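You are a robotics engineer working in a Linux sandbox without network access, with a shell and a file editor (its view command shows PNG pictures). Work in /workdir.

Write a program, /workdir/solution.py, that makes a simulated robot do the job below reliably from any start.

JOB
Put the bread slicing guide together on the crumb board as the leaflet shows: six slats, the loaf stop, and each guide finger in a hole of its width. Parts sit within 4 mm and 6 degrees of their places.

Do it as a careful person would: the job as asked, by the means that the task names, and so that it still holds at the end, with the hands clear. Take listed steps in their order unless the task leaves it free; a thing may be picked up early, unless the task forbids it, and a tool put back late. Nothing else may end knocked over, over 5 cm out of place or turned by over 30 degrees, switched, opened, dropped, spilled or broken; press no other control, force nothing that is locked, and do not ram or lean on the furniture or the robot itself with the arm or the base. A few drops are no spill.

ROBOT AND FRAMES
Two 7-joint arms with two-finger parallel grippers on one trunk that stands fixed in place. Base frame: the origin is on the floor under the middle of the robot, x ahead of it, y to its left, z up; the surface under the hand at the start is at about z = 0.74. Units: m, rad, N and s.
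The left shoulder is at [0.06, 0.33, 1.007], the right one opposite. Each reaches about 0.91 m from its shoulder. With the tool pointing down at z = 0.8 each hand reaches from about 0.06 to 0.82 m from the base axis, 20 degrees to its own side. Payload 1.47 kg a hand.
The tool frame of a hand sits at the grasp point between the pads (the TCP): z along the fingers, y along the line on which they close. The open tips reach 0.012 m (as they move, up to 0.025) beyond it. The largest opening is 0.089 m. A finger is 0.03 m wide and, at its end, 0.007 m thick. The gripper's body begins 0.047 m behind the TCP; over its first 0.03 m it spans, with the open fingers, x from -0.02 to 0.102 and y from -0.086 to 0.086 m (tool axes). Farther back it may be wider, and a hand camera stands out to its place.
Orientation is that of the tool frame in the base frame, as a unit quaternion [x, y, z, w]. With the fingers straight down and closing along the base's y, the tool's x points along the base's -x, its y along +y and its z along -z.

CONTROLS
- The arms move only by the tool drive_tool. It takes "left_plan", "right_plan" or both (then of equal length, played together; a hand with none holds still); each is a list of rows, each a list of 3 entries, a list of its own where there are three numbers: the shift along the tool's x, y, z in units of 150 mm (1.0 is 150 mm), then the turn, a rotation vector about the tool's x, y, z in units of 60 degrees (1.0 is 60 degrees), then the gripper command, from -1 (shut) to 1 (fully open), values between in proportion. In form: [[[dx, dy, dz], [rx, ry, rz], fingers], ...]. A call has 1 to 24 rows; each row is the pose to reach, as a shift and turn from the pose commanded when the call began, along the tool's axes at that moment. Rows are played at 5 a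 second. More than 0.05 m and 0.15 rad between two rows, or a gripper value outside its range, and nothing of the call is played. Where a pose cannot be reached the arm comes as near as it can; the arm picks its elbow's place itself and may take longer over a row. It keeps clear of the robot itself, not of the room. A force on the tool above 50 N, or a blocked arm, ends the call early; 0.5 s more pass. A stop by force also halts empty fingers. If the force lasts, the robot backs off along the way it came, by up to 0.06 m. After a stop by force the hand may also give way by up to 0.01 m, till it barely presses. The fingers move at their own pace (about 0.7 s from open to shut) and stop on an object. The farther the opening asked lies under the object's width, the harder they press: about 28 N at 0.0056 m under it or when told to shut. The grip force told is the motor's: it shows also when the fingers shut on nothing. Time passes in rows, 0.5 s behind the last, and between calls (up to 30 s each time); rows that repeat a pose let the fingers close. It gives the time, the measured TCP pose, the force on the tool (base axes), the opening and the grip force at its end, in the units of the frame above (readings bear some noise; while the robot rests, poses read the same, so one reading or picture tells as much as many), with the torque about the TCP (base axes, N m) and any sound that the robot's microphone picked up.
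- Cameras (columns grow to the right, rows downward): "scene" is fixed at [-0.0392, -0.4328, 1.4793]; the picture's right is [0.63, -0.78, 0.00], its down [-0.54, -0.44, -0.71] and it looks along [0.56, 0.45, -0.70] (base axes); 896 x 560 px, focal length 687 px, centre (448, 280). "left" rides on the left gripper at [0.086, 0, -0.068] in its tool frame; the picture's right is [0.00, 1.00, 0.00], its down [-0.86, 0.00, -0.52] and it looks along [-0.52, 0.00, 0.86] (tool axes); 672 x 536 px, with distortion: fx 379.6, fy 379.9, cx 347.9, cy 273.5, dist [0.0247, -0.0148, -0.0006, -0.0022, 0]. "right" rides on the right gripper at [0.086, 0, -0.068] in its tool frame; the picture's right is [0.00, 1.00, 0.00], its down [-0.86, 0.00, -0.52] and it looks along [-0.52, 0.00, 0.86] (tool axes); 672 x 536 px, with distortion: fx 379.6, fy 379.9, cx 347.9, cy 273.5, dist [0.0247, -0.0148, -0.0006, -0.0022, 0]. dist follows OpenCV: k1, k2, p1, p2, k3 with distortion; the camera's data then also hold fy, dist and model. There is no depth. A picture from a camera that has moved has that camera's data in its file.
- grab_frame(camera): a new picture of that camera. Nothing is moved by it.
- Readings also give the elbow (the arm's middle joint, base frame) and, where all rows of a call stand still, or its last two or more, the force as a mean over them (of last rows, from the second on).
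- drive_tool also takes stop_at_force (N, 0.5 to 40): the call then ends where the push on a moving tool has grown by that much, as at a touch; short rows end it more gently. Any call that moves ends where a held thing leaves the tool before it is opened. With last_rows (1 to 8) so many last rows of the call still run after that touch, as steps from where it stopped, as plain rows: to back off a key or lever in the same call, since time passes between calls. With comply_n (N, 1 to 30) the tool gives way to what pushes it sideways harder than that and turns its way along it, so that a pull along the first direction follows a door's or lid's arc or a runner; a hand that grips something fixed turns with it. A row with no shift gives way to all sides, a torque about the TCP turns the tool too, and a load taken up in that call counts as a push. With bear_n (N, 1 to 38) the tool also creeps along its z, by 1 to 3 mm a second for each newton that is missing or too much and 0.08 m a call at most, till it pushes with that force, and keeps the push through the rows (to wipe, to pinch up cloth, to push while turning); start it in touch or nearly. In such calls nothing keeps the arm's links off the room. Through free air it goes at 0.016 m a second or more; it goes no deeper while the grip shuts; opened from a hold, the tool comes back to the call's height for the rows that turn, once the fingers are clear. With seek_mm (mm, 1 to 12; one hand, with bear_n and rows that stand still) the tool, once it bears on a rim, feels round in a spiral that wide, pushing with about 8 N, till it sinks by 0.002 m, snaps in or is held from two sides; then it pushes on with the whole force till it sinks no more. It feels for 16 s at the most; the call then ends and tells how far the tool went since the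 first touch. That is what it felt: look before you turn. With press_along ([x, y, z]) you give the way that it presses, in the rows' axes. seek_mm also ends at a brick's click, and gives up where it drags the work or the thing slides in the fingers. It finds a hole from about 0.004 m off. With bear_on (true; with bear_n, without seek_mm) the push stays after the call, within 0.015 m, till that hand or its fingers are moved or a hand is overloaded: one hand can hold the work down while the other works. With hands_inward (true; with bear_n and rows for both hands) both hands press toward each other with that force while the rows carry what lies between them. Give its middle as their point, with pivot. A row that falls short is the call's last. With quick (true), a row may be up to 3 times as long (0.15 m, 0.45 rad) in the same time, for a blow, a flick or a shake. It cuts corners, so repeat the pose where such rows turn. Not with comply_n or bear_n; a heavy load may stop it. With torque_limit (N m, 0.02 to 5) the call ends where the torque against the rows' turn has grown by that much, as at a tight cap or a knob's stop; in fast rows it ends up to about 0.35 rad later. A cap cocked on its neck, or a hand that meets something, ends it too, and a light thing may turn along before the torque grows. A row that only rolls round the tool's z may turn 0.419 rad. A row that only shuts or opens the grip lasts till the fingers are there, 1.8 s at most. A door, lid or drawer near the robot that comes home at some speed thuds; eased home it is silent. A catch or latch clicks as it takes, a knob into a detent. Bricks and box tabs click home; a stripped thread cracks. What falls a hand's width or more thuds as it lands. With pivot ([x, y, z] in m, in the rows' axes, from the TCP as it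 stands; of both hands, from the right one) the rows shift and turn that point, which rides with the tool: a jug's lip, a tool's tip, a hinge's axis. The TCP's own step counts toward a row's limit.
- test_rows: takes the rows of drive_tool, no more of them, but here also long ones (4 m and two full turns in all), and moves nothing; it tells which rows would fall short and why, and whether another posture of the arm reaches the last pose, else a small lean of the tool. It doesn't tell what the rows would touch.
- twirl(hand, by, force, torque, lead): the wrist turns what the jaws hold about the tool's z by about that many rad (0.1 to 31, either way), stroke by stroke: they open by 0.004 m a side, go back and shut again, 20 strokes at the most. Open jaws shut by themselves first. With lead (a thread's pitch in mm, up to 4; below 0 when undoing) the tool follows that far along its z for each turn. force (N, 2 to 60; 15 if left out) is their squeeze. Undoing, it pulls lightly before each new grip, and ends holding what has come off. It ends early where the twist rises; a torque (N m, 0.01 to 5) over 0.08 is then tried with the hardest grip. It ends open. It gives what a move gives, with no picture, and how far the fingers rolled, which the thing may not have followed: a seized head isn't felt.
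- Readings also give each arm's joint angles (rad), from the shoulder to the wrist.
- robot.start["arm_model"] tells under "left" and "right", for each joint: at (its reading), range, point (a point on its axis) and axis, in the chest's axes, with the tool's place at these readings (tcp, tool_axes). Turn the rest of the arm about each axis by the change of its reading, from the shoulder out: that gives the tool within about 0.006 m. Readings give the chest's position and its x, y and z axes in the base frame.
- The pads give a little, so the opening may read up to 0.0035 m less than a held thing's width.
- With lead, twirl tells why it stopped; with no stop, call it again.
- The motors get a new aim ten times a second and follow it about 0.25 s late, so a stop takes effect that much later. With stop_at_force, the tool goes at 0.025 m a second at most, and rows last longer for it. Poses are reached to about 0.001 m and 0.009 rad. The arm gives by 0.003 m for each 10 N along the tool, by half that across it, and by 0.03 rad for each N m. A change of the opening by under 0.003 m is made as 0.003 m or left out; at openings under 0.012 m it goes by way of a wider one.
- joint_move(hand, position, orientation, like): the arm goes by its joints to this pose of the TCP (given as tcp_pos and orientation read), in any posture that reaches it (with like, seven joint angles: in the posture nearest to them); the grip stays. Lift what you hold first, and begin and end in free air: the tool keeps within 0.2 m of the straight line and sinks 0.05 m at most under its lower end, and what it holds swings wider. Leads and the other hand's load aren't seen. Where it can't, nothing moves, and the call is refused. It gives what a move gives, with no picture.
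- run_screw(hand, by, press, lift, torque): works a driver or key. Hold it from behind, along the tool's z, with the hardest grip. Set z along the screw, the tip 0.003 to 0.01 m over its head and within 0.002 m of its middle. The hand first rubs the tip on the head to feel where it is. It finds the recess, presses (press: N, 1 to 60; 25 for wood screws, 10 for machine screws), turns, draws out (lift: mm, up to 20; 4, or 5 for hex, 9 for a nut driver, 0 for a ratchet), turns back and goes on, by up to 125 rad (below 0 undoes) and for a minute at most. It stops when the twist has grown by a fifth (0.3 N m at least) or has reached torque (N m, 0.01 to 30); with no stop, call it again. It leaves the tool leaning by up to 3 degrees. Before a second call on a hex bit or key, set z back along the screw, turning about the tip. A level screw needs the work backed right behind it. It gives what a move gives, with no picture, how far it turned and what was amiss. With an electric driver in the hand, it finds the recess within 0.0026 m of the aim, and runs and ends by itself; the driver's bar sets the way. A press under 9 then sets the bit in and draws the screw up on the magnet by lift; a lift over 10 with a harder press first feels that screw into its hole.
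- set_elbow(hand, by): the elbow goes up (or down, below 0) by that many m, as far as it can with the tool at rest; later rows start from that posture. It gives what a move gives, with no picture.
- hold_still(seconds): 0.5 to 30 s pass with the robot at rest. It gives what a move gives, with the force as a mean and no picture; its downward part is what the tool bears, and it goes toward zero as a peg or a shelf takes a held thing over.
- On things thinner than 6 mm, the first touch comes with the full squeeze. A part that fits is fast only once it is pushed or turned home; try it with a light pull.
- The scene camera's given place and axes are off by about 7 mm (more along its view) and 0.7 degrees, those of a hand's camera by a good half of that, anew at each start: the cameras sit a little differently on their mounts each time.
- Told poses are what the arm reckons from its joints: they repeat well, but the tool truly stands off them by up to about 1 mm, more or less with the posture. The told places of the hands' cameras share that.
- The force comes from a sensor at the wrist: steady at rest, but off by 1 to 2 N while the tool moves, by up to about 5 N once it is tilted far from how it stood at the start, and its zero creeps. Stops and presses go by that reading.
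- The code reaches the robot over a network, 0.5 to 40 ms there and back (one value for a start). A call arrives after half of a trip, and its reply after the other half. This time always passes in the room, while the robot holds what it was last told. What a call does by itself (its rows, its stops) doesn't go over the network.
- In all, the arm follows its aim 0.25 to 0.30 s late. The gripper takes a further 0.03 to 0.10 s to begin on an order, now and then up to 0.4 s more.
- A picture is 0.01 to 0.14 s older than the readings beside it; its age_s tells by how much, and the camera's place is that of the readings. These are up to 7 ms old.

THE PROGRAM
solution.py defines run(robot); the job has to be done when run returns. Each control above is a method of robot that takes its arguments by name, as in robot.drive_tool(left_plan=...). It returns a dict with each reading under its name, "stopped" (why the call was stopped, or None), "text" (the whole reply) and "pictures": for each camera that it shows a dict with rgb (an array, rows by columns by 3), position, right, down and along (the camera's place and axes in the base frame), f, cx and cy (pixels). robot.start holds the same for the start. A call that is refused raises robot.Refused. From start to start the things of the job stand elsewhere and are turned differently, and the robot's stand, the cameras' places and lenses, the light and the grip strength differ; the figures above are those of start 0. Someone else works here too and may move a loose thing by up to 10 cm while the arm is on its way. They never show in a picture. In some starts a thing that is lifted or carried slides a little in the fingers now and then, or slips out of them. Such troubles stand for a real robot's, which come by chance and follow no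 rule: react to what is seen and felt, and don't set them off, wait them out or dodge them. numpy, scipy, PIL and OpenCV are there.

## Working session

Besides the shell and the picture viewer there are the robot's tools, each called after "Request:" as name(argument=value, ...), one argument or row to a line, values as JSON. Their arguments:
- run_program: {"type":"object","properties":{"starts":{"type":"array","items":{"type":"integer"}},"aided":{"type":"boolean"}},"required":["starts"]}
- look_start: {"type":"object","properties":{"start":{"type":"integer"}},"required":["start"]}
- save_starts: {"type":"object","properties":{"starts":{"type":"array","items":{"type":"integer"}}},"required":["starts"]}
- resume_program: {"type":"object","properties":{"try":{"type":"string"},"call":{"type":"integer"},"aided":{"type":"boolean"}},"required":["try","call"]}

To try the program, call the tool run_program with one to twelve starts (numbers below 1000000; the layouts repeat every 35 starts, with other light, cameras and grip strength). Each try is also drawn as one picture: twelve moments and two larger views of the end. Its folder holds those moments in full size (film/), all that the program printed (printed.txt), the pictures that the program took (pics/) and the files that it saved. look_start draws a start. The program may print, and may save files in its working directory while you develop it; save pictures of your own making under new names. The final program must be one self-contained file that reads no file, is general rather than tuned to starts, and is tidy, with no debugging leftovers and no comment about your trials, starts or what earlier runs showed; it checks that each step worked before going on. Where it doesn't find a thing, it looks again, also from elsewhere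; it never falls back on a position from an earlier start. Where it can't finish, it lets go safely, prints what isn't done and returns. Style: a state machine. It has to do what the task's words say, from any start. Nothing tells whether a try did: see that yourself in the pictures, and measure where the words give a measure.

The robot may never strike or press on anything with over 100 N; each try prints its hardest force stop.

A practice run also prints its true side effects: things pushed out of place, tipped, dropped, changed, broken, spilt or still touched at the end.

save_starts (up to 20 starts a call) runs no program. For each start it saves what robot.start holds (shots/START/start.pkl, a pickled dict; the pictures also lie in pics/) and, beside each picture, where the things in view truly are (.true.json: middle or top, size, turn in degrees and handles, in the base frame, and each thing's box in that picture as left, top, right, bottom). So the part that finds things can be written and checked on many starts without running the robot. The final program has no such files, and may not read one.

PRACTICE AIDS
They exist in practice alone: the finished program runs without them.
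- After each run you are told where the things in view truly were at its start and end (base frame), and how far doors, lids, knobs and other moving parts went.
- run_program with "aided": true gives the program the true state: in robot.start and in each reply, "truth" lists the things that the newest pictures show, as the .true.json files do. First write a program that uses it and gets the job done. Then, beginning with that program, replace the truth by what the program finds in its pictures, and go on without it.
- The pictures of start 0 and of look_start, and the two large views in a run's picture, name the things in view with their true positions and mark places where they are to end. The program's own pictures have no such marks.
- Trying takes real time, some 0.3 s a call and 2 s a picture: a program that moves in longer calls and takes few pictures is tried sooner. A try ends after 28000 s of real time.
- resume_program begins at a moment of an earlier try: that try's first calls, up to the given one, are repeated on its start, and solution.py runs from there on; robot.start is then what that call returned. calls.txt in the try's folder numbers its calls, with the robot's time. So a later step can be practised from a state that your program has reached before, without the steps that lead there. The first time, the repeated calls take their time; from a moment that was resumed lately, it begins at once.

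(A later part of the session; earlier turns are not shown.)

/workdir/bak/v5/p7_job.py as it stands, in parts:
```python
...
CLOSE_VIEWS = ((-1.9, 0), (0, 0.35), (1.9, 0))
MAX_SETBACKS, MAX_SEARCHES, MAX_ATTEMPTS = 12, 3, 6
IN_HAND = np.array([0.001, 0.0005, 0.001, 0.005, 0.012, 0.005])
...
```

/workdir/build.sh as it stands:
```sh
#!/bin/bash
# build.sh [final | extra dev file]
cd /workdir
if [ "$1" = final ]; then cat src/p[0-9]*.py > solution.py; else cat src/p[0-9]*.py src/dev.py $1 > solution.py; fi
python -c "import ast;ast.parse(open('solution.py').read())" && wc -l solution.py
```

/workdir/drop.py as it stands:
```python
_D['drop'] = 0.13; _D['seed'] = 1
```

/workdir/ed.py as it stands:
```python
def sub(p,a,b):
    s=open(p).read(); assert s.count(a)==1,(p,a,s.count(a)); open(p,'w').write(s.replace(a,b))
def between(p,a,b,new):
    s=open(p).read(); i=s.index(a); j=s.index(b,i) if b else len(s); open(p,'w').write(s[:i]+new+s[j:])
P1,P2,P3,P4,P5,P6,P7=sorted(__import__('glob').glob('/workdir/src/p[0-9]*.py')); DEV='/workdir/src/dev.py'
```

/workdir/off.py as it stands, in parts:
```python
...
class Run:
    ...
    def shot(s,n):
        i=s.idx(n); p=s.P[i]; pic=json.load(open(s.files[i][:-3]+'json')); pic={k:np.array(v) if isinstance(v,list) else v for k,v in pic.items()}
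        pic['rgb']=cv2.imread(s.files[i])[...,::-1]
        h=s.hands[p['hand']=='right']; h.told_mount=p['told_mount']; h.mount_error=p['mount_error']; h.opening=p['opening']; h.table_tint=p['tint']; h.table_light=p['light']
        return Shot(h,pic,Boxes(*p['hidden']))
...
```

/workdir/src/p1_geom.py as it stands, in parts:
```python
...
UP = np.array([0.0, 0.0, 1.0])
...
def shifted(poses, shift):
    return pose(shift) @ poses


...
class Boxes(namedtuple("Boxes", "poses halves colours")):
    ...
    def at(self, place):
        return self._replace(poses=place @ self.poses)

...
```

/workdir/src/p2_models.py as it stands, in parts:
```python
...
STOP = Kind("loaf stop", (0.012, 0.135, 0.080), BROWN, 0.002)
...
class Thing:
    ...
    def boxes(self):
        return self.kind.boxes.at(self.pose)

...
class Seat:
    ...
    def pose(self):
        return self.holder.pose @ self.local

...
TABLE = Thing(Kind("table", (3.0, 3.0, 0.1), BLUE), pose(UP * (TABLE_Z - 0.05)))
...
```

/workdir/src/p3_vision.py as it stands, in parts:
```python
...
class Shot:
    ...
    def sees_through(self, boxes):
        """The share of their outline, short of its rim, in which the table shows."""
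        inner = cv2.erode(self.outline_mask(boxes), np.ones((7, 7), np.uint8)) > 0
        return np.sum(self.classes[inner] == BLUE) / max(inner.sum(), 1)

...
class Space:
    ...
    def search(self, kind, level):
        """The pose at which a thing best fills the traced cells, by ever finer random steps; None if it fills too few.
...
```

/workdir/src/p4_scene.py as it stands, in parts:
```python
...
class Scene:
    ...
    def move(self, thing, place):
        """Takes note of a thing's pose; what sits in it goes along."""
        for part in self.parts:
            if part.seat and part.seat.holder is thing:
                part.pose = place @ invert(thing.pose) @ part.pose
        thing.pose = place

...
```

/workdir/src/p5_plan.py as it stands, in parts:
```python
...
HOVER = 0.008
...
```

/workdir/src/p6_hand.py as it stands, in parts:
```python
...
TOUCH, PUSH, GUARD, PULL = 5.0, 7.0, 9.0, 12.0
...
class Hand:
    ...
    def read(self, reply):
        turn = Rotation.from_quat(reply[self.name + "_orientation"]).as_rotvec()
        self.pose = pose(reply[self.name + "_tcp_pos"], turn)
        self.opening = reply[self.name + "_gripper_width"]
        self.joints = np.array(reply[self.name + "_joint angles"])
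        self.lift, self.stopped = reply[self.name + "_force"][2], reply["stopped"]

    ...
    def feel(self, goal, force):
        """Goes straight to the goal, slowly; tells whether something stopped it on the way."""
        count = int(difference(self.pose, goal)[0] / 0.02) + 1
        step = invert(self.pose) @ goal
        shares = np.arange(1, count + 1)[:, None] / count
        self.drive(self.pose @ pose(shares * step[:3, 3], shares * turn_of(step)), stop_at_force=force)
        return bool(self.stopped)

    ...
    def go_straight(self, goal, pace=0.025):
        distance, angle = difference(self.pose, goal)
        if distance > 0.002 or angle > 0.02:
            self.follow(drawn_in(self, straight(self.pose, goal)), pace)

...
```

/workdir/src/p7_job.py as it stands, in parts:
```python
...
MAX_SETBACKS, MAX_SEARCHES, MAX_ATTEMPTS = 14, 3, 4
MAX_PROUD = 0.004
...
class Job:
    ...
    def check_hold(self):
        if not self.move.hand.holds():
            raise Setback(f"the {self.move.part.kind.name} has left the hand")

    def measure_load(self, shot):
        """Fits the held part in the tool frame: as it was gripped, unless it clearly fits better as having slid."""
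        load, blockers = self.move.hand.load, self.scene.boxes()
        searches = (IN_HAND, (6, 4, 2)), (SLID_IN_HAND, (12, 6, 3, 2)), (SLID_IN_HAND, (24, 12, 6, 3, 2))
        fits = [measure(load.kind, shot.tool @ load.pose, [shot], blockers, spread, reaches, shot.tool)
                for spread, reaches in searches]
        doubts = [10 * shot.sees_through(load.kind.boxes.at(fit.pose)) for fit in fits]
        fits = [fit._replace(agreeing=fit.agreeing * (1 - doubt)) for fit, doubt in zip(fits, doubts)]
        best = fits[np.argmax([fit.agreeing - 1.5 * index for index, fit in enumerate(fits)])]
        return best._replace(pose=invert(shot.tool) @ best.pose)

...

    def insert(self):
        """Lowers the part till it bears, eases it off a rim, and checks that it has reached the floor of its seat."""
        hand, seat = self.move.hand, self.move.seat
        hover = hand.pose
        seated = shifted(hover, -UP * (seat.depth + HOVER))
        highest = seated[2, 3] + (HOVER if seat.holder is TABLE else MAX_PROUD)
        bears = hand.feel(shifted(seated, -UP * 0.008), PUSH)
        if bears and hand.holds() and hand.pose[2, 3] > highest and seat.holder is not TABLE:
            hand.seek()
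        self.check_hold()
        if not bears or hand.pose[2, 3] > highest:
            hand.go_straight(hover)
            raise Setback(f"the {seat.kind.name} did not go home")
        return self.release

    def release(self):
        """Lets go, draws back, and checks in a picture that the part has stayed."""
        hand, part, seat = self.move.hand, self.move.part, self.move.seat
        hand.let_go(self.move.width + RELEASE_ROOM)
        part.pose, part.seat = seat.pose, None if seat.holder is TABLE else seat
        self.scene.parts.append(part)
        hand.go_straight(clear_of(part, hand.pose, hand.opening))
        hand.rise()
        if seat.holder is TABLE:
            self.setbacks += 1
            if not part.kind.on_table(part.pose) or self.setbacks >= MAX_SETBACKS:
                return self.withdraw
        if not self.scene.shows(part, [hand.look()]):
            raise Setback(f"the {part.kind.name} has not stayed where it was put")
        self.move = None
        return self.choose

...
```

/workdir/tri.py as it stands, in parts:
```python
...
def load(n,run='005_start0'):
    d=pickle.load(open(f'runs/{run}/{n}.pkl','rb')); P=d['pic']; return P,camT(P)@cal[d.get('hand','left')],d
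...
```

Request:
run_program(
  starts=[71,97,89,81],
  aided=true,
)

```text
start 71: the program ran to its end; ended at 1714 s after 1184 calls; force stops 0; side effects: none; picture: runs/025_start71/film.png
truly, at the start (base frame, m): crumb board middle [0.645, 0.173, 0.756], turned -86.0 degrees; board slat middle [0.477, 0.178, 0.746], turned 38.0 degrees; board slat middle [0.568, -0.105, 0.746], turned -4.0 degrees; board slat middle [0.458, 0.4, 0.746], turned 170.0 degrees; board slat middle [0.478, 0.026, 0.746], turned 146.0 degrees; board slat middle [0.543, 0.404, 0.746], turned 9.0 degrees; board slat middle [0.554, -0.219, 0.746], turned -91.0 degrees; loaf stop middle [0.803, 0.082, 0.78], turned 11.0 degrees; narrow guide finger middle [0.755, -0.131, 0.798], turned -95.0 degrees; narrow guide finger middle [0.704, -0.067, 0.798], turned -95.0 degrees; medium guide finger middle [0.76, -0.072, 0.798], turned -95.0 degrees; medium guide finger middle [0.75, -0.191, 0.798], turned -95.0 degrees; wide guide finger middle [0.694, -0.186, 0.798], turned -95.0 degrees; wide guide finger middle [0.699, -0.126, 0.798], turned -95.0 degrees; narrow guide finger middle [0.633, 0.421, 0.798], turned -78.0 degrees; narrow guide finger middle [0.687, 0.432, 0.798], turned -78.0 degrees
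truly, at the end (base frame, m): crumb board middle [0.644, 0.173, 0.756], turned -86.0 degrees; board slat middle [0.637, 0.261, 0.766], turned -86.0 degrees; board slat middle [0.648, 0.105, 0.766], turned 94.0 degrees; board slat middle [0.646, 0.144, 0.766], turned -86.0 degrees; board slat middle [0.64, 0.222, 0.766], turned 94.0 degrees; board slat middle [0.643, 0.183, 0.766], turned 94.0 degrees; board slat middle [0.651, 0.066, 0.766], turned -86.0 degrees; loaf stop middle [0.636, 0.291, 0.79], turned 94.0 degrees; narrow guide finger middle [0.558, 0.251, 0.802], turned 4.0 degrees; narrow guide finger middle [0.556, 0.268, 0.803], turned 4.0 degrees; medium guide finger middle [0.559, 0.232, 0.802], turned -86.0 degrees; medium guide finger middle [0.561, 0.211, 0.802], turned -86.0 degrees; wide guide finger middle [0.565, 0.155, 0.802], turned -86.0 degrees; wide guide finger middle [0.563, 0.185, 0.802], turned -86.0 degrees; narrow guide finger middle [0.716, 0.279, 0.802], turned -176.0 degrees; narrow guide finger middle [0.718, 0.263, 0.802], turned 4.0 degrees
carry: the left hand did not get there: stopped in row 9 (left hand): the held thing left the tool; the commanded pose is now the measured one
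insert: the narrow guide finger did not go home
insert: the narrow guide finger did not go home
insert: the narrow guide finger did not go home
insert: the narrow guide finger did not go home
insert: the narrow guide finger did not go home
The slicing guide is put together.

start 97: the program ran to its end; ended at 1877 s after 1290 calls; force stops 0; side effects: none; picture: runs/025_start97/film.png
truly, at the start (base frame, m): crumb board middle [0.595, 0.053, 0.756], turned -122.0 degrees; board slat middle [0.472, 0.42, 0.746], turned 171.0 degrees; board slat middle [0.499, -0.343, 0.746], turned -172.0 degrees; board slat middle [0.544, 0.353, 0.746], turned 2.0 degrees; board slat middle [0.555, -0.198, 0.746], turned 3.0 degrees; board slat middle [0.596, 0.318, 0.746], turned -1.0 degrees; board slat middle [0.636, -0.268, 0.746], turned 10.0 degrees; loaf stop middle [0.778, -0.024, 0.78], turned -2.0 degrees; narrow guide finger middle [0.786, -0.223, 0.798], turned -89.0 degrees; narrow guide finger middle [0.729, -0.164, 0.798], turned -89.0 degrees; medium guide finger middle [0.785, -0.163, 0.798], turned -89.0 degrees; medium guide finger middle [0.788, -0.283, 0.798], turned -89.0 degrees; wide guide finger middle [0.732, -0.284, 0.798], turned -89.0 degrees; wide guide finger middle [0.73, -0.224, 0.798], turned -89.0 degrees; narrow guide finger middle [0.655, 0.276, 0.798], turned -94.0 degrees; narrow guide finger middle [0.711, 0.272, 0.798], turned -94.0 degrees
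truly, at the end (base frame, m): crumb board middle [0.587, 0.055, 0.756], turned -122.0 degrees; board slat middle [0.634, 0.129, 0.766], turned -122.0 degrees; board slat middle [0.593, 0.063, 0.766], turned 58.0 degrees; board slat middle [0.613, 0.096, 0.766], turned 58.0 degrees; board slat middle [0.531, -0.037, 0.766], turned 58.0 degrees; board slat middle [0.572, 0.03, 0.766], turned 58.0 degrees; board slat middle [0.551, -0.003, 0.766], turned 58.0 degrees; loaf stop middle [0.65, 0.156, 0.79], turned 58.0 degrees; narrow guide finger middle [0.572, 0.182, 0.802], turned -32.0 degrees; narrow guide finger middle [0.564, 0.169, 0.802], turned -32.0 degrees; medium guide finger middle [0.554, 0.153, 0.802], turned -122.0 degrees; medium guide finger middle [0.542, 0.134, 0.802], turned 58.0 degrees; wide guide finger middle [0.529, 0.112, 0.802], turned 58.0 degrees; wide guide finger middle [0.513, 0.086, 0.802], turned -122.0 degrees; narrow guide finger middle [0.7, 0.085, 0.802], turned 148.0 degrees; narrow guide finger middle [0.709, 0.098, 0.802], turned 58.0 degrees
insert: the slat did not go home
carry: the right hand did not get there: stopped in row 11 (right hand): the held thing left the tool; the commanded pose is now the measured one
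insert: the wide guide finger did not go home
insert: the wide guide finger did not go home
insert: the wide guide finger did not go home
carry: the wide guide finger cannot be made out in the hand
insert: the medium guide finger did not go home
insert: the narrow guide finger did not go home
carry: the right hand did not get there: stopped in row 13 (right hand): the held thing left the tool; the commanded pose is now the measured one
The slicing guide is put together.

start 89: the program ran to its end; ended at 1260 s after 903 calls; force stops 0; side effects: none; picture: runs/025_start89/film.png
truly, at the start (base frame, m): crumb board middle [0.616, 0.003, 0.756], turned -92.0 degrees; board slat middle [0.485, 0.135, 0.746], turned -174.0 degrees; board slat middle [0.461, -0.162, 0.746], turned -169.0 degrees; board slat middle [0.501, 0.325, 0.746], turned -162.0 degrees; board slat middle [0.524, -0.286, 0.746], turned 2.0 degrees; board slat middle [0.592, 0.322, 0.746], turned -162.0 degrees; board slat middle [0.57, -0.311, 0.746], turned 1.0 degrees; loaf stop middle [0.795, -0.036, 0.78], turned 13.0 degrees; narrow guide finger middle [0.72, -0.324, 0.798], turned -86.0 degrees; narrow guide finger middle [0.66, -0.268, 0.798], turned -86.0 degrees; medium guide finger middle [0.716, -0.265, 0.798], turned -86.0 degrees; medium guide finger middle [0.724, -0.384, 0.798], turned -86.0 degrees; wide guide finger middle [0.668, -0.388, 0.798], turned -86.0 degrees; wide guide finger middle [0.664, -0.328, 0.798], turned -86.0 degrees; narrow guide finger middle [0.748, 0.197, 0.798], turned -78.0 degrees; narrow guide finger middle [0.802, 0.209, 0.798], turned -78.0 degrees
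truly, at the end (base frame, m): crumb board middle [0.616, 0.003, 0.756], turned -92.0 degrees; board slat middle [0.613, -0.104, 0.766], turned 88.0 degrees; board slat middle [0.614, -0.065, 0.766], turned 88.0 degrees; board slat middle [0.618, 0.052, 0.766], turned -92.0 degrees; board slat middle [0.617, 0.013, 0.766], turned 88.0 degrees; board slat middle [0.618, 0.091, 0.766], turned -92.0 degrees; board slat middle [0.615, -0.026, 0.766], turned -91.0 degrees; loaf stop middle [0.62, 0.122, 0.79], turned 88.0 degrees; narrow guide finger middle [0.539, 0.107, 0.802], turned -92.0 degrees; narrow guide finger middle [0.539, 0.09, 0.802], turned -92.0 degrees; medium guide finger middle [0.538, 0.072, 0.802], turned -92.0 degrees; medium guide finger middle [0.537, 0.049, 0.802], turned 88.0 degrees; wide guide finger middle [0.536, -0.006, 0.802], turned -92.0 degrees; wide guide finger middle [0.536, 0.023, 0.802], turned 88.0 degrees; narrow guide finger middle [0.698, 0.086, 0.802], turned 178.0 degrees; narrow guide finger middle [0.699, 0.102, 0.802], turned 178.0 degrees
The slicing guide is put together.

start 81: the program ran to its end; ended at 1677 s after 1153 calls; force stops 0; side effects: none; picture: runs/025_start81/film.png
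truly, at the start (base frame, m): crumb board middle [0.645, -0.054, 0.756], turned -91.0 degrees; board slat middle [0.486, 0.266, 0.746], turned -23.0 degrees; board slat middle [0.441, -0.25, 0.746], turned 179.0 degrees; board slat middle [0.477, 0.036, 0.746], turned 179.0 degrees; board slat middle [0.536, -0.303, 0.746], turned 170.0 degrees; board slat middle [0.789, 0.177, 0.746], turned -14.0 degrees; board slat middle [0.64, -0.372, 0.746], turned 178.0 degrees; loaf stop middle [0.787, -0.034, 0.78], turned 16.0 degrees; narrow guide finger middle [0.782, -0.359, 0.798], turned -103.0 degrees; narrow guide finger middle [0.741, -0.288, 0.798], turned -103.0 degrees; medium guide finger middle [0.796, -0.301, 0.798], turned -103.0 degrees; medium guide finger middle [0.768, -0.418, 0.798], turned -103.0 degrees; wide guide finger middle [0.714, -0.405, 0.798], turned -103.0 degrees; wide guide finger middle [0.727, -0.346, 0.798], turned -103.0 degrees; narrow guide finger middle [0.648, 0.157, 0.798], turned -64.0 degrees; narrow guide finger middle [0.698, 0.182, 0.798], turned -64.0 degrees
truly, at the end (base frame, m): crumb board middle [0.645, -0.044, 0.756], turned -91.0 degrees; board slat middle [0.647, 0.043, 0.766], turned 89.0 degrees; board slat middle [0.646, 0.004, 0.766], turned 89.0 degrees; board slat middle [0.643, -0.112, 0.766], turned 89.0 degrees; board slat middle [0.645, -0.035, 0.766], turned 89.0 degrees; board slat middle [0.643, -0.151, 0.766], turned -91.0 degrees; board slat middle [0.644, -0.073, 0.766], turned -91.0 degrees; loaf stop middle [0.648, 0.074, 0.79], turned 89.0 degrees; narrow guide finger middle [0.727, 0.039, 0.802], turned -91.0 degrees; narrow guide finger middle [0.567, 0.058, 0.802], turned 178.0 degrees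; medium guide finger middle [0.726, -0.002, 0.802], turned -91.0 degrees; medium guide finger middle [0.567, 0.023, 0.802], turned -91.0 degrees; wide guide finger middle [0.725, -0.058, 0.802], turned 89.0 degrees; wide guide finger middle [0.725, -0.028, 0.802], turned 89.0 degrees; narrow guide finger middle [0.567, 0.042, 0.802], turned -1.0 degrees; narrow guide finger middle [0.727, 0.055, 0.802], turned -91.0 degrees
insert: the loaf stop did not go home
insert: the loaf stop did not go home
insert: the loaf stop did not go home
insert: the loaf stop did not go home
insert: the narrow guide finger did not go home
insert: the narrow guide finger did not go home
The slicing guide is put together.
```

```bash
cd /workdir && cat > t38.py <<'E'
import glob,re,sys,numpy as np
for d in sorted(glob.glob('runs/%s_*'%sys.argv[1])):
    print(d); L=open(d+'/dev.txt').read().split('\n'); cur=''; aim=''; lean=''; held=''; n=0; direct=0
    for i,l in enumerate(L):
        m=re.search(r'choose \(.*?\) (left|right) (\w+) .*-> step (\w+).*lean (\d+)',l)
        if m: cur=m[2]; lean=m[4]
        if 'DEV AIM' in l: aim=l.split('AIM')[1]
        if 'T held' in l: held=l.split('held')[1]
        m=re.search(r'feel: off goal \[(.*?)\]',l)
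        if m and ('seek' in L[i+1]):
            z=float(m[1].split()[2])-8; s=re.search(r'\[(.*?)\] force \[(.*?)\] (\d+)s',L[i+1].split('seek')[1]); v=np.array(s[1].split(),float)
            bad='RAISED' in L[i+2]
            print('  ',l.split()[0],cur,'lean',lean,'aim',np.array(aim.strip(' []').split(),float)[:2].round(1) if aim else '-','z %.0f -> %.0f'%(z,z+v[2]),'xy',v[:2].round(1),s[3]+'s',('FAIL '+held) if bad else ''); aim=''
        elif m: direct+=1; aim=''
    print('   direct',direct)
E
python t38.py 025 | cut -c1-190
```

```text
runs/025_start71
   [744 narrow lean 0 aim [ 0.6 -2. ] z 22 -> 21 xy [-1.   0.1] 17s FAIL  [ 9.54 -0.27 57.48] believed [ 9.62 -0.26 57.85] tilt 0
   [934 medium lean 30 aim [0.8 1. ] z 19 -> -2 xy [-4.9 -4. ] 18s 
   [968 narrow lean 30 aim [ 0.  -1.7] z 19 -> 18 xy [-0.5 -1. ] 17s FAIL  [-34.89  -0.2   49.78] believed [-36.79  -0.12  51.18] tilt 0
   direct 24
runs/025_start81
   [385 loaf lean 50 aim - z 7 -> 6 xy [0.2 0. ] 17s FAIL  [-26.22  -0.39  28.04] believed [-26.78   0.5   33.96] tilt 8
   [398 loaf lean 50 aim - z 6 -> 6 xy [ 0.1 -2.7] 17s FAIL  [-26.31  -0.43  27.23] believed [-27.09   0.55  33.97] tilt 10
   [813 narrow lean 10 aim [1.7 0.3] z 20 -> -4 xy [-2.4  2.5] 19s 
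   [1035 narrow lean 0 aim [-1.7  1.7] z 22 -> 20 xy [0.8 2. ] 17s FAIL  [10.11  0.35 58.9 ] believed [ 9.71  0.55 58.29] tilt 0
   [1084 narrow lean 0 aim [1.6 1. ] z 22 -> 20 xy [1.4 1.1] 17s FAIL  [ 9.02  0.34 58.81] believed [10.2   0.33 58.65] tilt 0
   direct 22
runs/025_start89
   direct 19
runs/025_start97
   [204 slat lean 10 aim [-1.3 -0.7] z 11 -> -3 xy [-4.2  2.7] 18s 
   [441 loaf lean 60 aim [1.2 0.5] z 19 -> -1 xy [-2.3  0.6] 18s 
   [529 wide lean 0 aim [-1.4  1.4] z 25 -> 23 xy [1.1 2.8] 17s FAIL  [-23.35   0.41  38.52] believed [-23.55  -0.12  38.74] tilt 0
   [545 wide lean 0 aim - z 24 -> 22 xy [-0.4  0.8] 17s FAIL  [-23.35   0.41  38.52] believed [-23.55  -0.12  38.74] tilt 0
   [560 wide lean 0 aim - z 25 -> 23 xy [ 1.1 -0.4] 17s FAIL  [-23.35   0.41  38.52] believed [-23.55  -0.12  38.74] tilt 0
   [739 medium lean 0 aim [-1.7 -1.3] z 22 -> 21 xy [-1.4 -0.8] 17s FAIL  [-23.35   0.41  38.52] believed [-23.55  -0.12  38.74] tilt 0
   [816 narrow lean 0 aim [ 1.6 -1.7] z 24 -> 22 xy [2.8 1.3] 17s FAIL  [ 7.65 -0.88 52.91] believed [ 7.48 -0.16 50.97] tilt 0
   [949 wide lean 0 aim [-0.6  1.1] z 21 -> -2 xy [-2.6  0.5] 19s 
   [1051 medium lean 0 aim [ 1.2 -1.5] z 20 -> -1 xy [0.9 2.5] 18s 
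   direct 18
```

```bash
cd /workdir && f() { awk -v a=$2 -v b=$3 '{n=substr($1,2)+0; if(n>=a&&n<=b)print}' runs/$1/dev.txt | grep -v "crumb board\|shows\|recover (\|align (\|carry (\|approach (" | cut -c1-170; }; echo 71; f 025_start71 945 1040; echo 81; f 025_start81 345 425
```

```text
71
[946 1370s]   measure narrow guide finger [ 0.   -0.08 -0.05  0.01 -0.02  0.01] support 0.93 (34 of 37)
[946 1370s]   measure narrow guide finger [ 0.   -0.08 -0.05  0.01 -0.02  0.01] support 0.93 (34 of 37)
[958 1383s]   weight -0.20 width 12.0 narrow guide finger
[958 1383s] grip (0.0) width 12.0 joints off [ 0.1   0.   -0.13  0.01 -0.28 -0.02 -0.09]
[961 1389s]   T held [-34.69  -0.45  49.67] believed [-36.09   0.    51.43] tilt 0
[961 1389s]   measure narrow guide finger [ 0.73 -0.12 -0.14 -0.04 -0.64  0.  ] support 0.86 (18 of 18)
[961 1389s]   measure narrow guide finger [ 0.73 -0.08 -0.08 -0.08 -0.7   0.12] support 0.86 (18 of 18)
[961 1389s]   measure narrow guide finger [ 0.72 -0.08 -0.08 -0.08 -0.69  0.12] support 0.86 (18 of 18)
[964 1394s]   T held [-34.89  -0.2   49.78] believed [-36.79  -0.12  51.18] tilt 0
[964 1394s]   DEV AIM [ 0.05 -1.68  0.  ]
[968 1399s]   feel: off goal [-0.2  0.9 27.2] force [-0.5  1.   0.5] width 12.0
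[969 1416s]   seek narrow guide finger [-0.5 -1.  -1. ] force [ 1.6 -0.3  6.9] 17s
[970 1417s] insert RAISED Setback('the narrow guide finger did not go home')
[974 1421s]   T held [-34.99   0.15  47.63] believed [-36.79  -0.12  51.18] tilt 1
[974 1421s]   measure narrow guide finger [ 0.65  0.12 -0.18  0.04 -0.68 -0.01] support 0.52 (11 of 18)
[974 1421s]   measure narrow guide finger [ 0.92  0.14  0.39  0.13 -1.31 -0.11] support 0.86 (18 of 18)
[974 1421s]   measure narrow guide finger [ 0.99  0.17  0.17  0.16 -1.28 -0.11] support 0.86 (18 of 18)
[977 1427s]   T held [-34.55  -0.15  47.87] believed [-37.39   0.02  50.38] tilt 0
[981 1432s]   feel: off goal [0.1 0.  4.5] force [-1.8 -1.   6.4] width 12.0
[982 1433s] insert RAISED Setback('the narrow guide finger did not go home')
[986 1437s]   T held [-35.87  -0.43  47.53] believed [-37.39   0.02  50.38] tilt 1
[986 1437s]   measure narrow guide finger [ 0.94 -0.16 -0.11 -0.06 -0.75  0.  ] support 0.86 (18 of 18)
[986 1437s]   measure narrow guide finger [ 0.91 -0.14 -0.07 -0.12 -0.79  0.02] support 0.90 (19 of 19)
[986 1437s]   measure narrow guide finger [ 0.91 -0.13 -0.08 -0.11 -0.79  0.04] support 0.90 (19 of 19)
[989 1443s]   T held [-35.39  -0.12  47.55] believed [-38.25  -0.14  49.98] tilt 0
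[991 1446s]   feel: off goal [0.2 0.1 4.7] force [-2.2 -0.8  5.7] width 12.0
[992 1447s] insert RAISED Setback('the narrow guide finger did not go home')
[996 1451s]   T held [-35.42  -0.23  47.6 ] believed [-38.25  -0.14  49.98] tilt 0
[996 1451s]   measure narrow guide finger [ 0.1  -0.19 -0.32 -0.06 -0.52  0.  ] support 0.90 (19 of 20)
[996 1451s]   measure narrow guide finger [ 0.29 -0.18 -0.12 -0.15 -0.27  0.07] support 0.95 (20 of 20)
[996 1451s]   measure narrow guide finger [ 0.3  -0.17 -0.14 -0.14 -0.26  0.07] support 0.95 (20 of 20)
[999 1457s]   T held [-35.42   0.22  47.81] believed [-38.51  -0.33  50.19] tilt 0
[1003 1462s]   feel: off goal [-0.5  0.5  4.3] force [-1.7 -0.9  5.1] width 12.0
[1004 1463s] insert RAISED Setback('the narrow guide finger did not go home')
[1009 1474s]   feel: off goal [ 0.    0.5  81.54] force [-0.2  0.7  1.2] width 12.0
[1010 1476s] put_down (0.1) 
[1015 1484s] withdraw (0.0) 
81
[346 506s]   T held [-24.92  -0.34  34.77] believed [-23.51   0.45  35.36] tilt 0
[346 506s]   DEV AIM [-1.06 -0.86  0.  ]
[350 511s]   feel: off goal [ 1.7  0.4 26. ] force [-0.9  0.7 -1.7] width 12.2
[351 515s]   stopped: stopped in row 2 (left hand): it sank and bears again, or is held from two sides; the commanded pose is now the measured one
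[351 515s]   seek loaf stop [  2.8  -0.7 -11. ] force [-0.4  0.7 -0.5] 4s
[352 516s] insert RAISED Setback('the loaf stop did not go home')
[356 519s]   T held [-25.43   0.58  29.22] believed [-23.51   0.45  35.36] tilt 10
[356 519s]   measure loaf stop [ 0.11  0.53 -0.1   0.04 -0.   -0.02] support 0.64 (14 of 23)
[356 519s]   measure loaf stop [ 0.19  3.99 -1.84 -1.21 -0.15 -0.06] support 0.88 (20 of 23)
[356 519s]   measure loaf stop [ 0.18  3.99 -1.84 -1.21 -0.15 -0.07] support 0.88 (20 of 23)
[358 520s]   T held [-25.56  -0.25  28.89] believed [-23.51   0.45  35.36] tilt 10
[358 520s]   measure loaf stop [ 0.08 -0.12 -0.4  -0.17 -0.   -0.01] support 0.57 (13 of 23)
[358 520s]   measure loaf stop [ 0.21  5.44 -1.48 -0.32 -0.17 -0.07] support 0.87 (19 of 23)
[358 520s]   measure loaf stop [ 0.21  5.43 -1.47 -0.31 -0.17 -0.07] support 0.87 (19 of 23)
[360 522s]   T held [-25.47   0.65  29.48] believed [-23.51   0.45  35.36] tilt 10
[360 522s]   measure loaf stop [ 0.07  1.13  0.15  0.22 -0.   -0.01] support 0.75 (17 of 23)
[360 522s]   measure loaf stop [ 0.15  3.02 -2.1  -1.75 -0.1  -0.06] support 0.86 (19 of 23)
[360 522s]   measure loaf stop [ 0.15  3.02 -2.1  -1.75 -0.1  -0.07] support 0.86 (19 of 23)
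[362 523s]   T held [-25.62   0.33  29.47] believed [-23.51   0.45  35.36] tilt 10
[362 523s]   measure loaf stop [ 0.11 -0.13 -0.43 -0.18 -0.   -0.02] support 0.58 (13 of 23)
[362 523s]   measure loaf stop [ 0.16  5.69 -1.82 -0.45 -0.15 -0.11] support 0.87 (20 of 23)
[362 523s]   measure loaf stop [ 0.16  5.68 -1.8  -0.44 -0.15 -0.12] support 0.87 (20 of 23)
[364 525s]   T held [-25.42   0.01  29.04] believed [-23.51   0.45  35.36] tilt 10
[364 525s]   measure loaf stop [ 0.08 -0.15 -0.52 -0.21 -0.   -0.  ] support 0.64 (14 of 23)
[364 525s]   measure loaf stop [ 0.06 -3.34 -1.52 -3.35 -0.01 -0.08] support 1.00 (23 of 23)
[364 525s]   measure loaf stop [ 0.06 -3.33 -1.53 -3.35 -0.01 -0.08] support 1.00 (23 of 23)
[368 532s]   T held [-25.59  -0.1   28.65] believed [-26.83   0.51  33.81] tilt 6
[372 537s]   feel: off goal [ 0.1  0.2 30.9] force [-2.2  1.4 -1.4] width 12.2
[373 540s]   stopped: stopped in row 2 (left hand): it sank and bears again, or is held from two sides; the commanded pose is now the measured one
[373 540s]   seek loaf stop [  0.8   0.1 -15.1] force [-1.   1.  -1.1] 3s
[374 541s] insert RAISED Setback('the loaf stop did not go home')
[378 544s]   T held [-25.76  -0.14  28.4 ] believed [-26.83   0.51  33.81] tilt 9
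[378 544s]   measure loaf stop [-0.01  0.15 -0.05 -0.03 -0.01  0.01] support 1.00 (23 of 23)
[378 544s]   measure loaf stop [ 0.1   0.41  0.02 -1.57 -0.14  0.02] support 1.00 (23 of 23)
[378 544s]   measure loaf stop [ 0.1   0.41  0.01 -1.57 -0.14  0.02] support 1.00 (23 of 23)
[381 550s]   T held [-26.22  -0.39  28.04] believed [-26.78   0.5   33.96] tilt 8
[385 554s]   feel: off goal [ 0.7  1.1 14.9] force [-0.7  0.7 -0.9] width 12.2
[386 572s]   seek loaf stop [ 0.2  0.  -1. ] force [-0.7  1.5  5.2] 17s
[387 573s] insert RAISED Setback('the loaf stop did not go home')
[391 576s]   T held [-25.75  -0.09  26.76] believed [-26.78   0.5   33.96] tilt 10
[391 576s]   measure loaf stop [ 0.05 -0.18 -0.25 -0.16 -0.01  0.01] support 1.00 (23 of 23)
[391 576s]   measure loaf stop [ 0.15  0.13 -0.29 -1.84 -0.17 -0.03] support 1.00 (23 of 23)
[391 576s]   measure loaf stop [ 0.15  0.12 -0.28 -1.83 -0.17 -0.03] support 1.00 (23 of 23)
[394 581s]   T held [-26.31  -0.43  27.23] believed [-27.09   0.55  33.97] tilt 10
[398 586s]   feel: off goal [ 1.1  0.3 14.1] force [-1.   1.1 -0.5] width 12.2
[399 603s]   seek loaf stop [ 0.1 -2.7  0.4] force [1.9 1.4 3.4] 17s
[400 604s] insert RAISED Setback('the loaf stop did not go home')
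[406 621s]   feel: off goal [ 0.2   0.   55.99] force [ 1.1 -1.4 -2. ] width 12.2
[407 622s] put_down (0.2) 
[412 633s] withdraw (0.0) 
```

```bash
cd /workdir && cp bak/v5/p6_hand.py bak/v5/p7_job.py bak/v5/dev.py src/ && python - <<'E'
from ed import *
sub(P7,"MAX_SETBACKS, MAX_SEARCHES, MAX_ATTEMPTS = 12, 3, 6","MAX_SETBACKS, MAX_SEARCHES, MAX_ATTEMPTS, MAX_STOP_JAMS = 12, 3, 6, 3\nMAX_PROUD = 0.0045")
sub(P7,'''        best = fits[np.argmax([fit.agreeing - 1.5 * index''','''        doubts = [10 * shot.sees_through(load.kind.boxes.at(fit.pose)) for fit in fits]
        fits = [fit._replace(agreeing=fit.agreeing * (1 - doubt)) for fit, doubt in zip(fits, doubts)]
        best = fits[np.argmax([fit.agreeing - 1.5 * index''')
between(P7,"    def insert(self):","    def release(self):",'''    def insert(self):
        """Lowers the part till it bears, and checks that it does so on the floor of its seat.

        A jam turns the loaf stop in the jaws, which hardly shows from edge-on; so that part is soon gripped anew.
        """
        hand, seat = self.move.hand, self.move.seat
        hover = hand.pose
        seated = shifted(hover, -UP * (seat.depth + HOVER))
        bears = hand.feel(shifted(seated, -UP * 0.011), PUSH)
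        self.check_hold()
        if bears and hand.pose[2, 3] - seated[2, 3] < (HOVER if seat.holder is TABLE else MAX_PROUD):
            return self.release
        hand.go_straight(hover)
        self.jams += 1
        if seat.kind is STOP and self.jams >= MAX_STOP_JAMS:
            self.attempts = MAX_ATTEMPTS
        return self.carry

''')
E
awk 'length>120{print FILENAME":"FNR": "$0}' src/p[0-9]*.py; diff bak/v5/p7_job.py src/p7_job.py | head -60; diff bak/v5/p3_vision.py src/p3_vision.py; mkdir -p bak/v6 && cp src/*.py bak/v6/; sed -i "s/_D\['seed'\] = 1/_D['seed'] = 2/; s/0.13/0.07/" drop.py; cat drop.py; ./build.sh drop.py
```

```text
7c7,8
< MAX_SETBACKS, MAX_SEARCHES, MAX_ATTEMPTS = 12, 3, 6
---
> MAX_SETBACKS, MAX_SEARCHES, MAX_ATTEMPTS, MAX_STOP_JAMS = 12, 3, 6, 3
> MAX_PROUD = 0.0045
234a236,237
>         doubts = [10 * shot.sees_through(load.kind.boxes.at(fit.pose)) for fit in fits]
>         fits = [fit._replace(agreeing=fit.agreeing * (1 - doubt)) for fit, doubt in zip(fits, doubts)]
255c258,261
<         """Lowers the part till it bears, and checks that it does so on the floor of its seat."""
---
>         """Lowers the part till it bears, and checks that it does so on the floor of its seat.
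> 
>         A jam turns the loaf stop in the jaws, which hardly shows from edge-on; so that part is soon gripped anew.
>         """
259c265
<         bears = hand.feel(shifted(seated, -UP * 0.008), PUSH)
---
>         bears = hand.feel(shifted(seated, -UP * 0.011), PUSH)
261c267
<         if bears and hand.pose[2, 3] - seated[2, 3] < (seat.depth / 3 or HOVER):
---
>         if bears and hand.pose[2, 3] - seated[2, 3] < (HOVER if seat.holder is TABLE else MAX_PROUD):
264a271,272
>         if seat.kind is STOP and self.jams >= MAX_STOP_JAMS:
>             self.attempts = MAX_ATTEMPTS
108a109,113
>     def sees_through(self, boxes):
>         """The share of their outline, short of its rim, in which the table shows."""
>         inner = cv2.erode(self.outline_mask(boxes), np.ones((7, 7), np.uint8)) > 0
>         return np.sum(self.classes[inner] == BLUE) / max(inner.sum(), 1)
> 
_D['drop'] = 0.07; _D['seed'] = 2
2050 solution.py
```

Request:
run_program(
  starts=[106,124,132,116,113,120],
  aided=true,
)

```text
start 106: the program ran to its end; ended at 2788 s after 2029 calls; force stops 0; side effects: none; picture: runs/026_start106/film.png
truly, at the start (base frame, m): crumb board middle [0.645, 0.172, 0.756], turned -86.0 degrees; board slat middle [0.477, 0.178, 0.746], turned 38.0 degrees; board slat middle [0.568, -0.106, 0.746], turned -4.0 degrees; board slat middle [0.458, 0.4, 0.746], turned 170.0 degrees; board slat middle [0.478, 0.025, 0.746], turned 146.0 degrees; board slat middle [0.543, 0.404, 0.746], turned 9.0 degrees; board slat middle [0.554, -0.219, 0.746], turned -91.0 degrees; loaf stop middle [0.803, 0.081, 0.78], turned 11.0 degrees; narrow guide finger middle [0.755, -0.132, 0.798], turned -95.0 degrees; narrow guide finger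 middle [0.704, -0.067, 0.798], turned -95.0 degrees; medium guide finger middle [0.76, -0.072, 0.798], turned -95.0 degrees; medium guide finger middle [0.75, -0.191, 0.798], turned -95.0 degrees; wide guide finger middle [0.694, -0.187, 0.798], turned -95.0 degrees; wide guide finger middle [0.699, -0.127, 0.798], turned -95.0 degrees; narrow guide finger middle [0.633, 0.42, 0.798], turned -78.0 degrees; narrow guide finger middle [0.688, 0.432, 0.798], turned -78.0 degrees
truly, at the end (base frame, m): crumb board middle [0.645, 0.172, 0.756], turned -86.0 degrees; board slat middle [0.641, 0.222, 0.766], turned 94.0 degrees; board slat middle [0.638, 0.26, 0.766], turned 94.0 degrees; board slat middle [0.649, 0.105, 0.766], turned -86.0 degrees; board slat middle [0.647, 0.143, 0.766], turned 94.0 degrees; board slat middle [0.644, 0.182, 0.766], turned 94.0 degrees; board slat middle [0.652, 0.066, 0.766], turned -86.0 degrees; loaf stop middle [0.637, 0.291, 0.79], turned 94.0 degrees; narrow guide finger middle [0.558, 0.251, 0.802], turned 4.0 degrees; narrow guide finger middle [0.557, 0.268, 0.803], turned 4.0 degrees; medium guide finger middle [0.56, 0.233, 0.802], turned -86.0 degrees; medium guide finger middle [0.562, 0.21, 0.802], turned -86.0 degrees; wide guide finger middle [0.563, 0.185, 0.802], turned -86.0 degrees; wide guide finger middle [0.565, 0.155, 0.802], turned -86.0 degrees; narrow guide finger middle [0.718, 0.263, 0.802], turned -176.0 degrees; narrow guide finger middle [0.717, 0.279, 0.802], turned -176.0 degrees
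align: dev drop
locate: the crumb board cannot be made out
align: dev drop
locate: the crumb board cannot be made out
locate: the crumb board cannot be made out
carry: dev drop
carry: the left hand did not get there: stopped in row 6 (left hand): the held thing left the tool; the commanded pose is now the measured one
align: dev drop
locate: the crumb board cannot be made out
locate: the crumb board cannot be made out
locate: the crumb board cannot be made out
locate: the crumb board cannot be made out
align: dev drop
locate: the crumb board cannot be made out
locate: the crumb board cannot be made out
carry: dev drop
locate: the crumb board cannot be made out
locate: the crumb board cannot be made out
locate: the crumb board cannot be made out
locate: the crumb board cannot be made out
The slicing guide is put together.

start 124: the program ran to its end; ended at 2111 s after 1500 calls; force stops 0; side effects: none; picture: runs/026_start124/film.png
truly, at the start (base frame, m): crumb board middle [0.616, 0.003, 0.756], turned -92.0 degrees; board slat middle [0.485, 0.135, 0.746], turned -174.0 degrees; board slat middle [0.461, -0.162, 0.746], turned -169.0 degrees; board slat middle [0.501, 0.325, 0.746], turned -162.0 degrees; board slat middle [0.524, -0.286, 0.746], turned 2.0 degrees; board slat middle [0.592, 0.322, 0.746], turned -162.0 degrees; board slat middle [0.57, -0.311, 0.746], turned 1.0 degrees; loaf stop middle [0.795, -0.036, 0.78], turned 13.0 degrees; narrow guide finger middle [0.72, -0.324, 0.798], turned -86.0 degrees; narrow guide finger middle [0.66, -0.268, 0.798], turned -86.0 degrees; medium guide finger middle [0.716, -0.265, 0.798], turned -86.0 degrees; medium guide finger middle [0.724, -0.384, 0.798], turned -86.0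 degrees; wide guide finger middle [0.668, -0.388, 0.798], turned -86.0 degrees; wide guide finger middle [0.664, -0.328, 0.798], turned -86.0 degrees; narrow guide finger middle [0.748, 0.197, 0.798], turned -78.0 degrees; narrow guide finger middle [0.802, 0.209, 0.798], turned -78.0 degrees
truly, at the end (base frame, m): crumb board middle [0.616, 0.003, 0.756], turned -92.0 degrees; board slat middle [0.614, -0.065, 0.766], turned -92.0 degrees; board slat middle [0.619, 0.091, 0.766], turned 88.0 degrees; board slat middle [0.615, -0.026, 0.766], turned -92.0 degrees; board slat middle [0.617, 0.013, 0.766], turned 88.0 degrees; board slat middle [0.618, 0.052, 0.766], turned -92.0 degrees; board slat middle [0.613, -0.104, 0.766], turned -92.0 degrees; loaf stop middle [0.62, 0.122, 0.79], turned 88.0 degrees; narrow guide finger middle [0.539, 0.106, 0.803], turned 178.0 degrees; narrow guide finger middle [0.539, 0.091, 0.802], turned -92.0 degrees; medium guide finger middle [0.538, 0.071, 0.802], turned 88.0 degrees; medium guide finger middle [0.537, 0.049, 0.802], turned 88.0 degrees; wide guide finger middle [0.537, 0.023, 0.802], turned -92.0 degrees; wide guide finger middle [0.536, -0.006, 0.802], turned 88.0 degrees; narrow guide finger middle [0.699, 0.086, 0.802], turned 176.0 degrees; narrow guide finger middle [0.699, 0.102, 0.802], turned 178.0 degrees
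carry: the left hand did not get there: stopped in row 3 (left hand): the held thing left the tool; the commanded pose is now the measured one
grip: the slat has left the hand
align: dev drop
align: dev drop
carry: the right hand did not get there: stopped in row 7 (right hand): the held thing left the tool; the commanded pose is now the measured one
align: dev drop
carry: dev drop
align: dev drop
carry: dev drop
The slicing guide is put together.

start 132: the program ran to its end; ended at 1887 s after 1395 calls; force stops 0; side effects: none; picture: runs/026_start132/film.png
truly, at the start (base frame, m): crumb board middle [0.595, 0.053, 0.756], turned -122.0 degrees; board slat middle [0.472, 0.42, 0.746], turned 171.0 degrees; board slat middle [0.499, -0.343, 0.746], turned -172.0 degrees; board slat middle [0.544, 0.353, 0.746], turned 2.0 degrees; board slat middle [0.555, -0.198, 0.746], turned 3.0 degrees; board slat middle [0.596, 0.318, 0.746], turned -1.0 degrees; board slat middle [0.636, -0.268, 0.746], turned 10.0 degrees; loaf stop middle [0.778, -0.024, 0.78], turned -2.0 degrees; narrow guide finger middle [0.786, -0.223, 0.798], turned -89.0 degrees; narrow guide finger middle [0.729, -0.164, 0.798], turned -89.0 degrees; medium guide finger middle [0.785, -0.163, 0.798], turned -89.0 degrees; medium guide finger middle [0.788, -0.283, 0.798], turned -89.0 degrees; wide guide finger middle [0.732, -0.284, 0.798], turned -89.0 degrees; wide guide finger middle [0.73, -0.224, 0.798], turned -89.0 degrees; narrow guide finger middle [0.655, 0.276, 0.798], turned -94.0 degrees; narrow guide finger middle [0.711, 0.272, 0.798], turned -94.0 degrees
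truly, at the end (base frame, m): crumb board middle [0.594, 0.053, 0.756], turned -122.0 degrees; board slat middle [0.64, 0.128, 0.766], turned 58.0 degrees; board slat middle [0.538, -0.038, 0.766], turned 59.0 degrees; board slat middle [0.619, 0.095, 0.766], turned 58.0 degrees; board slat middle [0.599, 0.062, 0.766], turned 59.0 degrees; board slat middle [0.559, -0.005, 0.766], turned 58.0 degrees; board slat middle [0.579, 0.029, 0.766], turned -121.0 degrees; loaf stop middle [0.657, 0.154, 0.79], turned 59.0 degrees; narrow guide finger middle [0.715, 0.097, 0.802], turned -32.0 degrees; narrow guide finger middle [0.57, 0.167, 0.802], turned -32.0 degrees; medium guide finger middle [0.561, 0.151, 0.802], turned 59.0 degrees; medium guide finger middle [0.549, 0.133, 0.802], turned -122.0 degrees; wide guide finger middle [0.535, 0.111, 0.802], turned 58.0 degrees; wide guide finger middle [0.519, 0.085, 0.802], turned -121.0 degrees; narrow guide finger middle [0.706, 0.084, 0.802], turned 148.0 degrees; narrow guide finger middle [0.578, 0.181, 0.803], turned -121.0 degrees
align: dev drop
approach: the slat is not where it was
align: dev drop
grip: the loaf stop has left the hand
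align: dev drop
carry: dev drop
The slicing guide is put together.

start 116: the program ran to its end; ended at 1459 s after 1069 calls; force stops 0; side effects: none; picture: runs/026_start116/film.png
truly, at the start (base frame, m): crumb board middle [0.645, -0.054, 0.756], turned -91.0 degrees; board slat middle [0.487, 0.266, 0.746], turned -23.0 degrees; board slat middle [0.441, -0.25, 0.746], turned 179.0 degrees; board slat middle [0.477, 0.035, 0.746], turned 179.0 degrees; board slat middle [0.536, -0.303, 0.746], turned 170.0 degrees; board slat middle [0.789, 0.177, 0.746], turned -14.0 degrees; board slat middle [0.64, -0.372, 0.746], turned 178.0 degrees; loaf stop middle [0.787, -0.034, 0.78], turned 16.0 degrees; narrow guide finger middle [0.782, -0.36, 0.798], turned -103.0 degrees; narrow guide finger middle [0.741, -0.288, 0.798], turned -103.0 degrees; medium guide finger middle [0.796, -0.301, 0.798], turned -103.0 degrees; medium guide finger middle [0.768, -0.418, 0.798], turned -103.0 degrees; wide guide finger middle [0.714, -0.405, 0.798], turned -103.0 degrees; wide guide finger middle [0.727, -0.347, 0.798], turned -103.0 degrees; narrow guide finger middle [0.648, 0.157, 0.798], turned -64.0 degrees; narrow guide finger middle [0.698, 0.182, 0.798], turned -64.0 degrees
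truly, at the end (base frame, m): crumb board middle [0.645, -0.054, 0.756], turned -91.0 degrees; board slat middle [0.645, -0.005, 0.766], turned 89.0 degrees; board slat middle [0.644, -0.122, 0.766], turned 90.0 degrees; board slat middle [0.645, 0.034, 0.766], turned 89.0 degrees; board slat middle [0.645, -0.083, 0.766], turned -90.0 degrees; board slat middle [0.644, -0.161, 0.766], turned -90.0 degrees; board slat middle [0.645, -0.044, 0.766], turned -91.0 degrees; loaf stop middle [0.646, 0.065, 0.79], turned 90.0 degrees; narrow guide finger middle [0.566, 0.048, 0.802], turned 179.0 degrees; narrow guide finger middle [0.565, 0.032, 0.802], turned 179.0 degrees; medium guide finger middle [0.725, -0.011, 0.802], turned -91.0 degrees; medium guide finger middle [0.565, 0.013, 0.802], turned 89.0 degrees; wide guide finger middle [0.724, -0.067, 0.802], turned -91.0 degrees; wide guide finger middle [0.725, -0.037, 0.802], turned -91.0 degrees; narrow guide finger middle [0.725, 0.03, 0.802], turned -91.0 degrees; narrow guide finger middle [0.726, 0.047, 0.802], turned -91.0 degrees
align: dev drop
carry: dev drop
The slicing guide is put together.

start 113: the program ran to its end; ended at 2649 s after 1849 calls; force stops 0; side effects: none; picture: runs/026_start113/film.png
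truly, at the start (base frame, m): crumb board middle [0.492, 0.064, 0.756], turned -86.0 degrees; board slat middle [0.405, 0.322, 0.746], turned 26.0 degrees; board slat middle [0.306, -0.205, 0.746], turned 11.0 degrees; board slat middle [0.317, 0.029, 0.746], turned 36.0 degrees; board slat middle [0.394, -0.172, 0.746], turned -8.0 degrees; board slat middle [0.672, 0.434, 0.746], turned -174.0 degrees; board slat middle [0.448, -0.177, 0.746], turned -1.0 degrees; loaf stop middle [0.636, 0.117, 0.78], turned -5.0 degrees; narrow guide finger middle [0.615, -0.199, 0.798], turned -75.0 degrees; narrow guide finger middle [0.545, -0.156, 0.798], turned -75.0 degrees; medium guide finger middle [0.599, -0.141, 0.798], turned -75.0 degrees; medium guide finger middle [0.631, -0.257, 0.798], turned -75.0 degrees; wide guide finger middle [0.577, -0.272, 0.798], turned -75.0 degrees; wide guide finger middle [0.561, -0.214, 0.798], turned -75.0 degrees; narrow guide finger middle [0.535, 0.306, 0.798], turned -89.0 degrees; narrow guide finger middle [0.591, 0.306, 0.798], turned -89.0 degrees
truly, at the end (base frame, m): crumb board middle [0.492, 0.064, 0.756], turned -86.0 degrees; board slat middle [0.488, 0.112, 0.766], turned -85.0 degrees; board slat middle [0.495, 0.035, 0.766], turned 94.0 degrees; board slat middle [0.491, 0.074, 0.766], turned 94.0 degrees; board slat middle [0.485, 0.152, 0.766], turned 94.0 degrees; board slat middle [0.497, -0.004, 0.766], turned -86.0 degrees; board slat middle [0.5, -0.043, 0.766], turned -86.0 degrees; loaf stop middle [0.483, 0.182, 0.79], turned 94.0 degrees; narrow guide finger middle [0.404, 0.159, 0.802], turned 94.0 degrees; narrow guide finger middle [0.405, 0.143, 0.802], turned 94.0 degrees; medium guide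 finger middle [0.409, 0.102, 0.802], turned 94.0 degrees; medium guide finger middle [0.566, 0.136, 0.802], turned 94.0 degrees; wide guide finger middle [0.57, 0.087, 0.802], turned -86.0 degrees; wide guide finger middle [0.411, 0.075, 0.802], turned 94.0 degrees; narrow guide finger middle [0.564, 0.171, 0.802], turned -86.0 degrees; narrow guide finger middle [0.565, 0.155, 0.802], turned 94.0 degrees
carry: dev drop
carry: dev drop
align: dev drop
align: dev drop
carry: dev drop
carry: dev drop
align: dev drop
align: dev drop
carry: dev drop
carry: dev drop
align: dev drop
align: dev drop
align: dev drop
The slicing guide is put together.

start 120: the program ran to its end; ended at 1907 s after 1378 calls; force stops 0; side effects: none; picture: runs/026_start120/film.png
truly, at the start (base frame, m): crumb board middle [0.592, 0.072, 0.756], turned -90.0 degrees; board slat middle [0.426, 0.211, 0.746], turned 20.0 degrees; board slat middle [0.485, -0.249, 0.746], turned -171.0 degrees; board slat middle [0.438, 0.381, 0.746], turned -12.0 degrees; board slat middle [0.425, -0.042, 0.746], turned -153.0 degrees; board slat middle [0.542, 0.395, 0.746], turned -28.0 degrees; board slat middle [0.592, -0.166, 0.746], turned 2.0 degrees; loaf stop middle [0.75, 0.091, 0.78], turned -18.0 degrees; narrow guide finger middle [0.715, -0.185, 0.798], turned -96.0 degrees; narrow guide finger middle [0.666, -0.119, 0.798], turned -96.0 degrees; medium guide finger middle [0.721, -0.125, 0.798], turned -96.0 degrees; medium guide finger middle [0.708, -0.244, 0.798], turned -96.0 degrees; wide guide finger middle [0.652, -0.238, 0.798], turned -96.0 degrees; wide guide finger middle [0.659, -0.179, 0.798], turned -96.0 degrees; narrow guide finger middle [0.673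, 0.332, 0.798], turned -100.0 degrees; narrow guide finger middle [0.728, 0.323, 0.798], turned -100.0 degrees
truly, at the end (base frame, m): crumb board middle [0.592, 0.072, 0.756], turned -90.0 degrees; board slat middle [0.591, -0.035, 0.766], turned 90.0 degrees; board slat middle [0.592, 0.043, 0.766], turned 90.0 degrees; board slat middle [0.592, 0.121, 0.766], turned 90.0 degrees; board slat middle [0.592, 0.16, 0.766], turned -90.0 degrees; board slat middle [0.591, 0.004, 0.766], turned -90.0 degrees; board slat middle [0.592, 0.082, 0.766], turned 90.0 degrees; loaf stop middle [0.593, 0.191, 0.79], turned -90.0 degrees; narrow guide finger middle [0.512, 0.173, 0.803], turned 180.0 degrees; narrow guide finger middle [0.513, 0.158, 0.802], turned 89.0 degrees; medium guide finger middle [0.512, 0.138, 0.802], turned 90.0 degrees; medium guide finger middle [0.512, 0.117, 0.802], turned -90.0 degrees; wide guide finger middle [0.511, 0.091, 0.802], turned -90.0 degrees; wide guide finger middle [0.512, 0.061, 0.802], turned 90.0 degrees; narrow guide finger middle [0.673, 0.172, 0.802], turned 89.0 degrees; narrow guide finger middle [0.672, 0.156, 0.802], turned 180.0 degrees
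carry: dev drop
carry: dev drop
carry: dev drop
align: dev drop
carry: dev drop
The slicing guide is put together.
```

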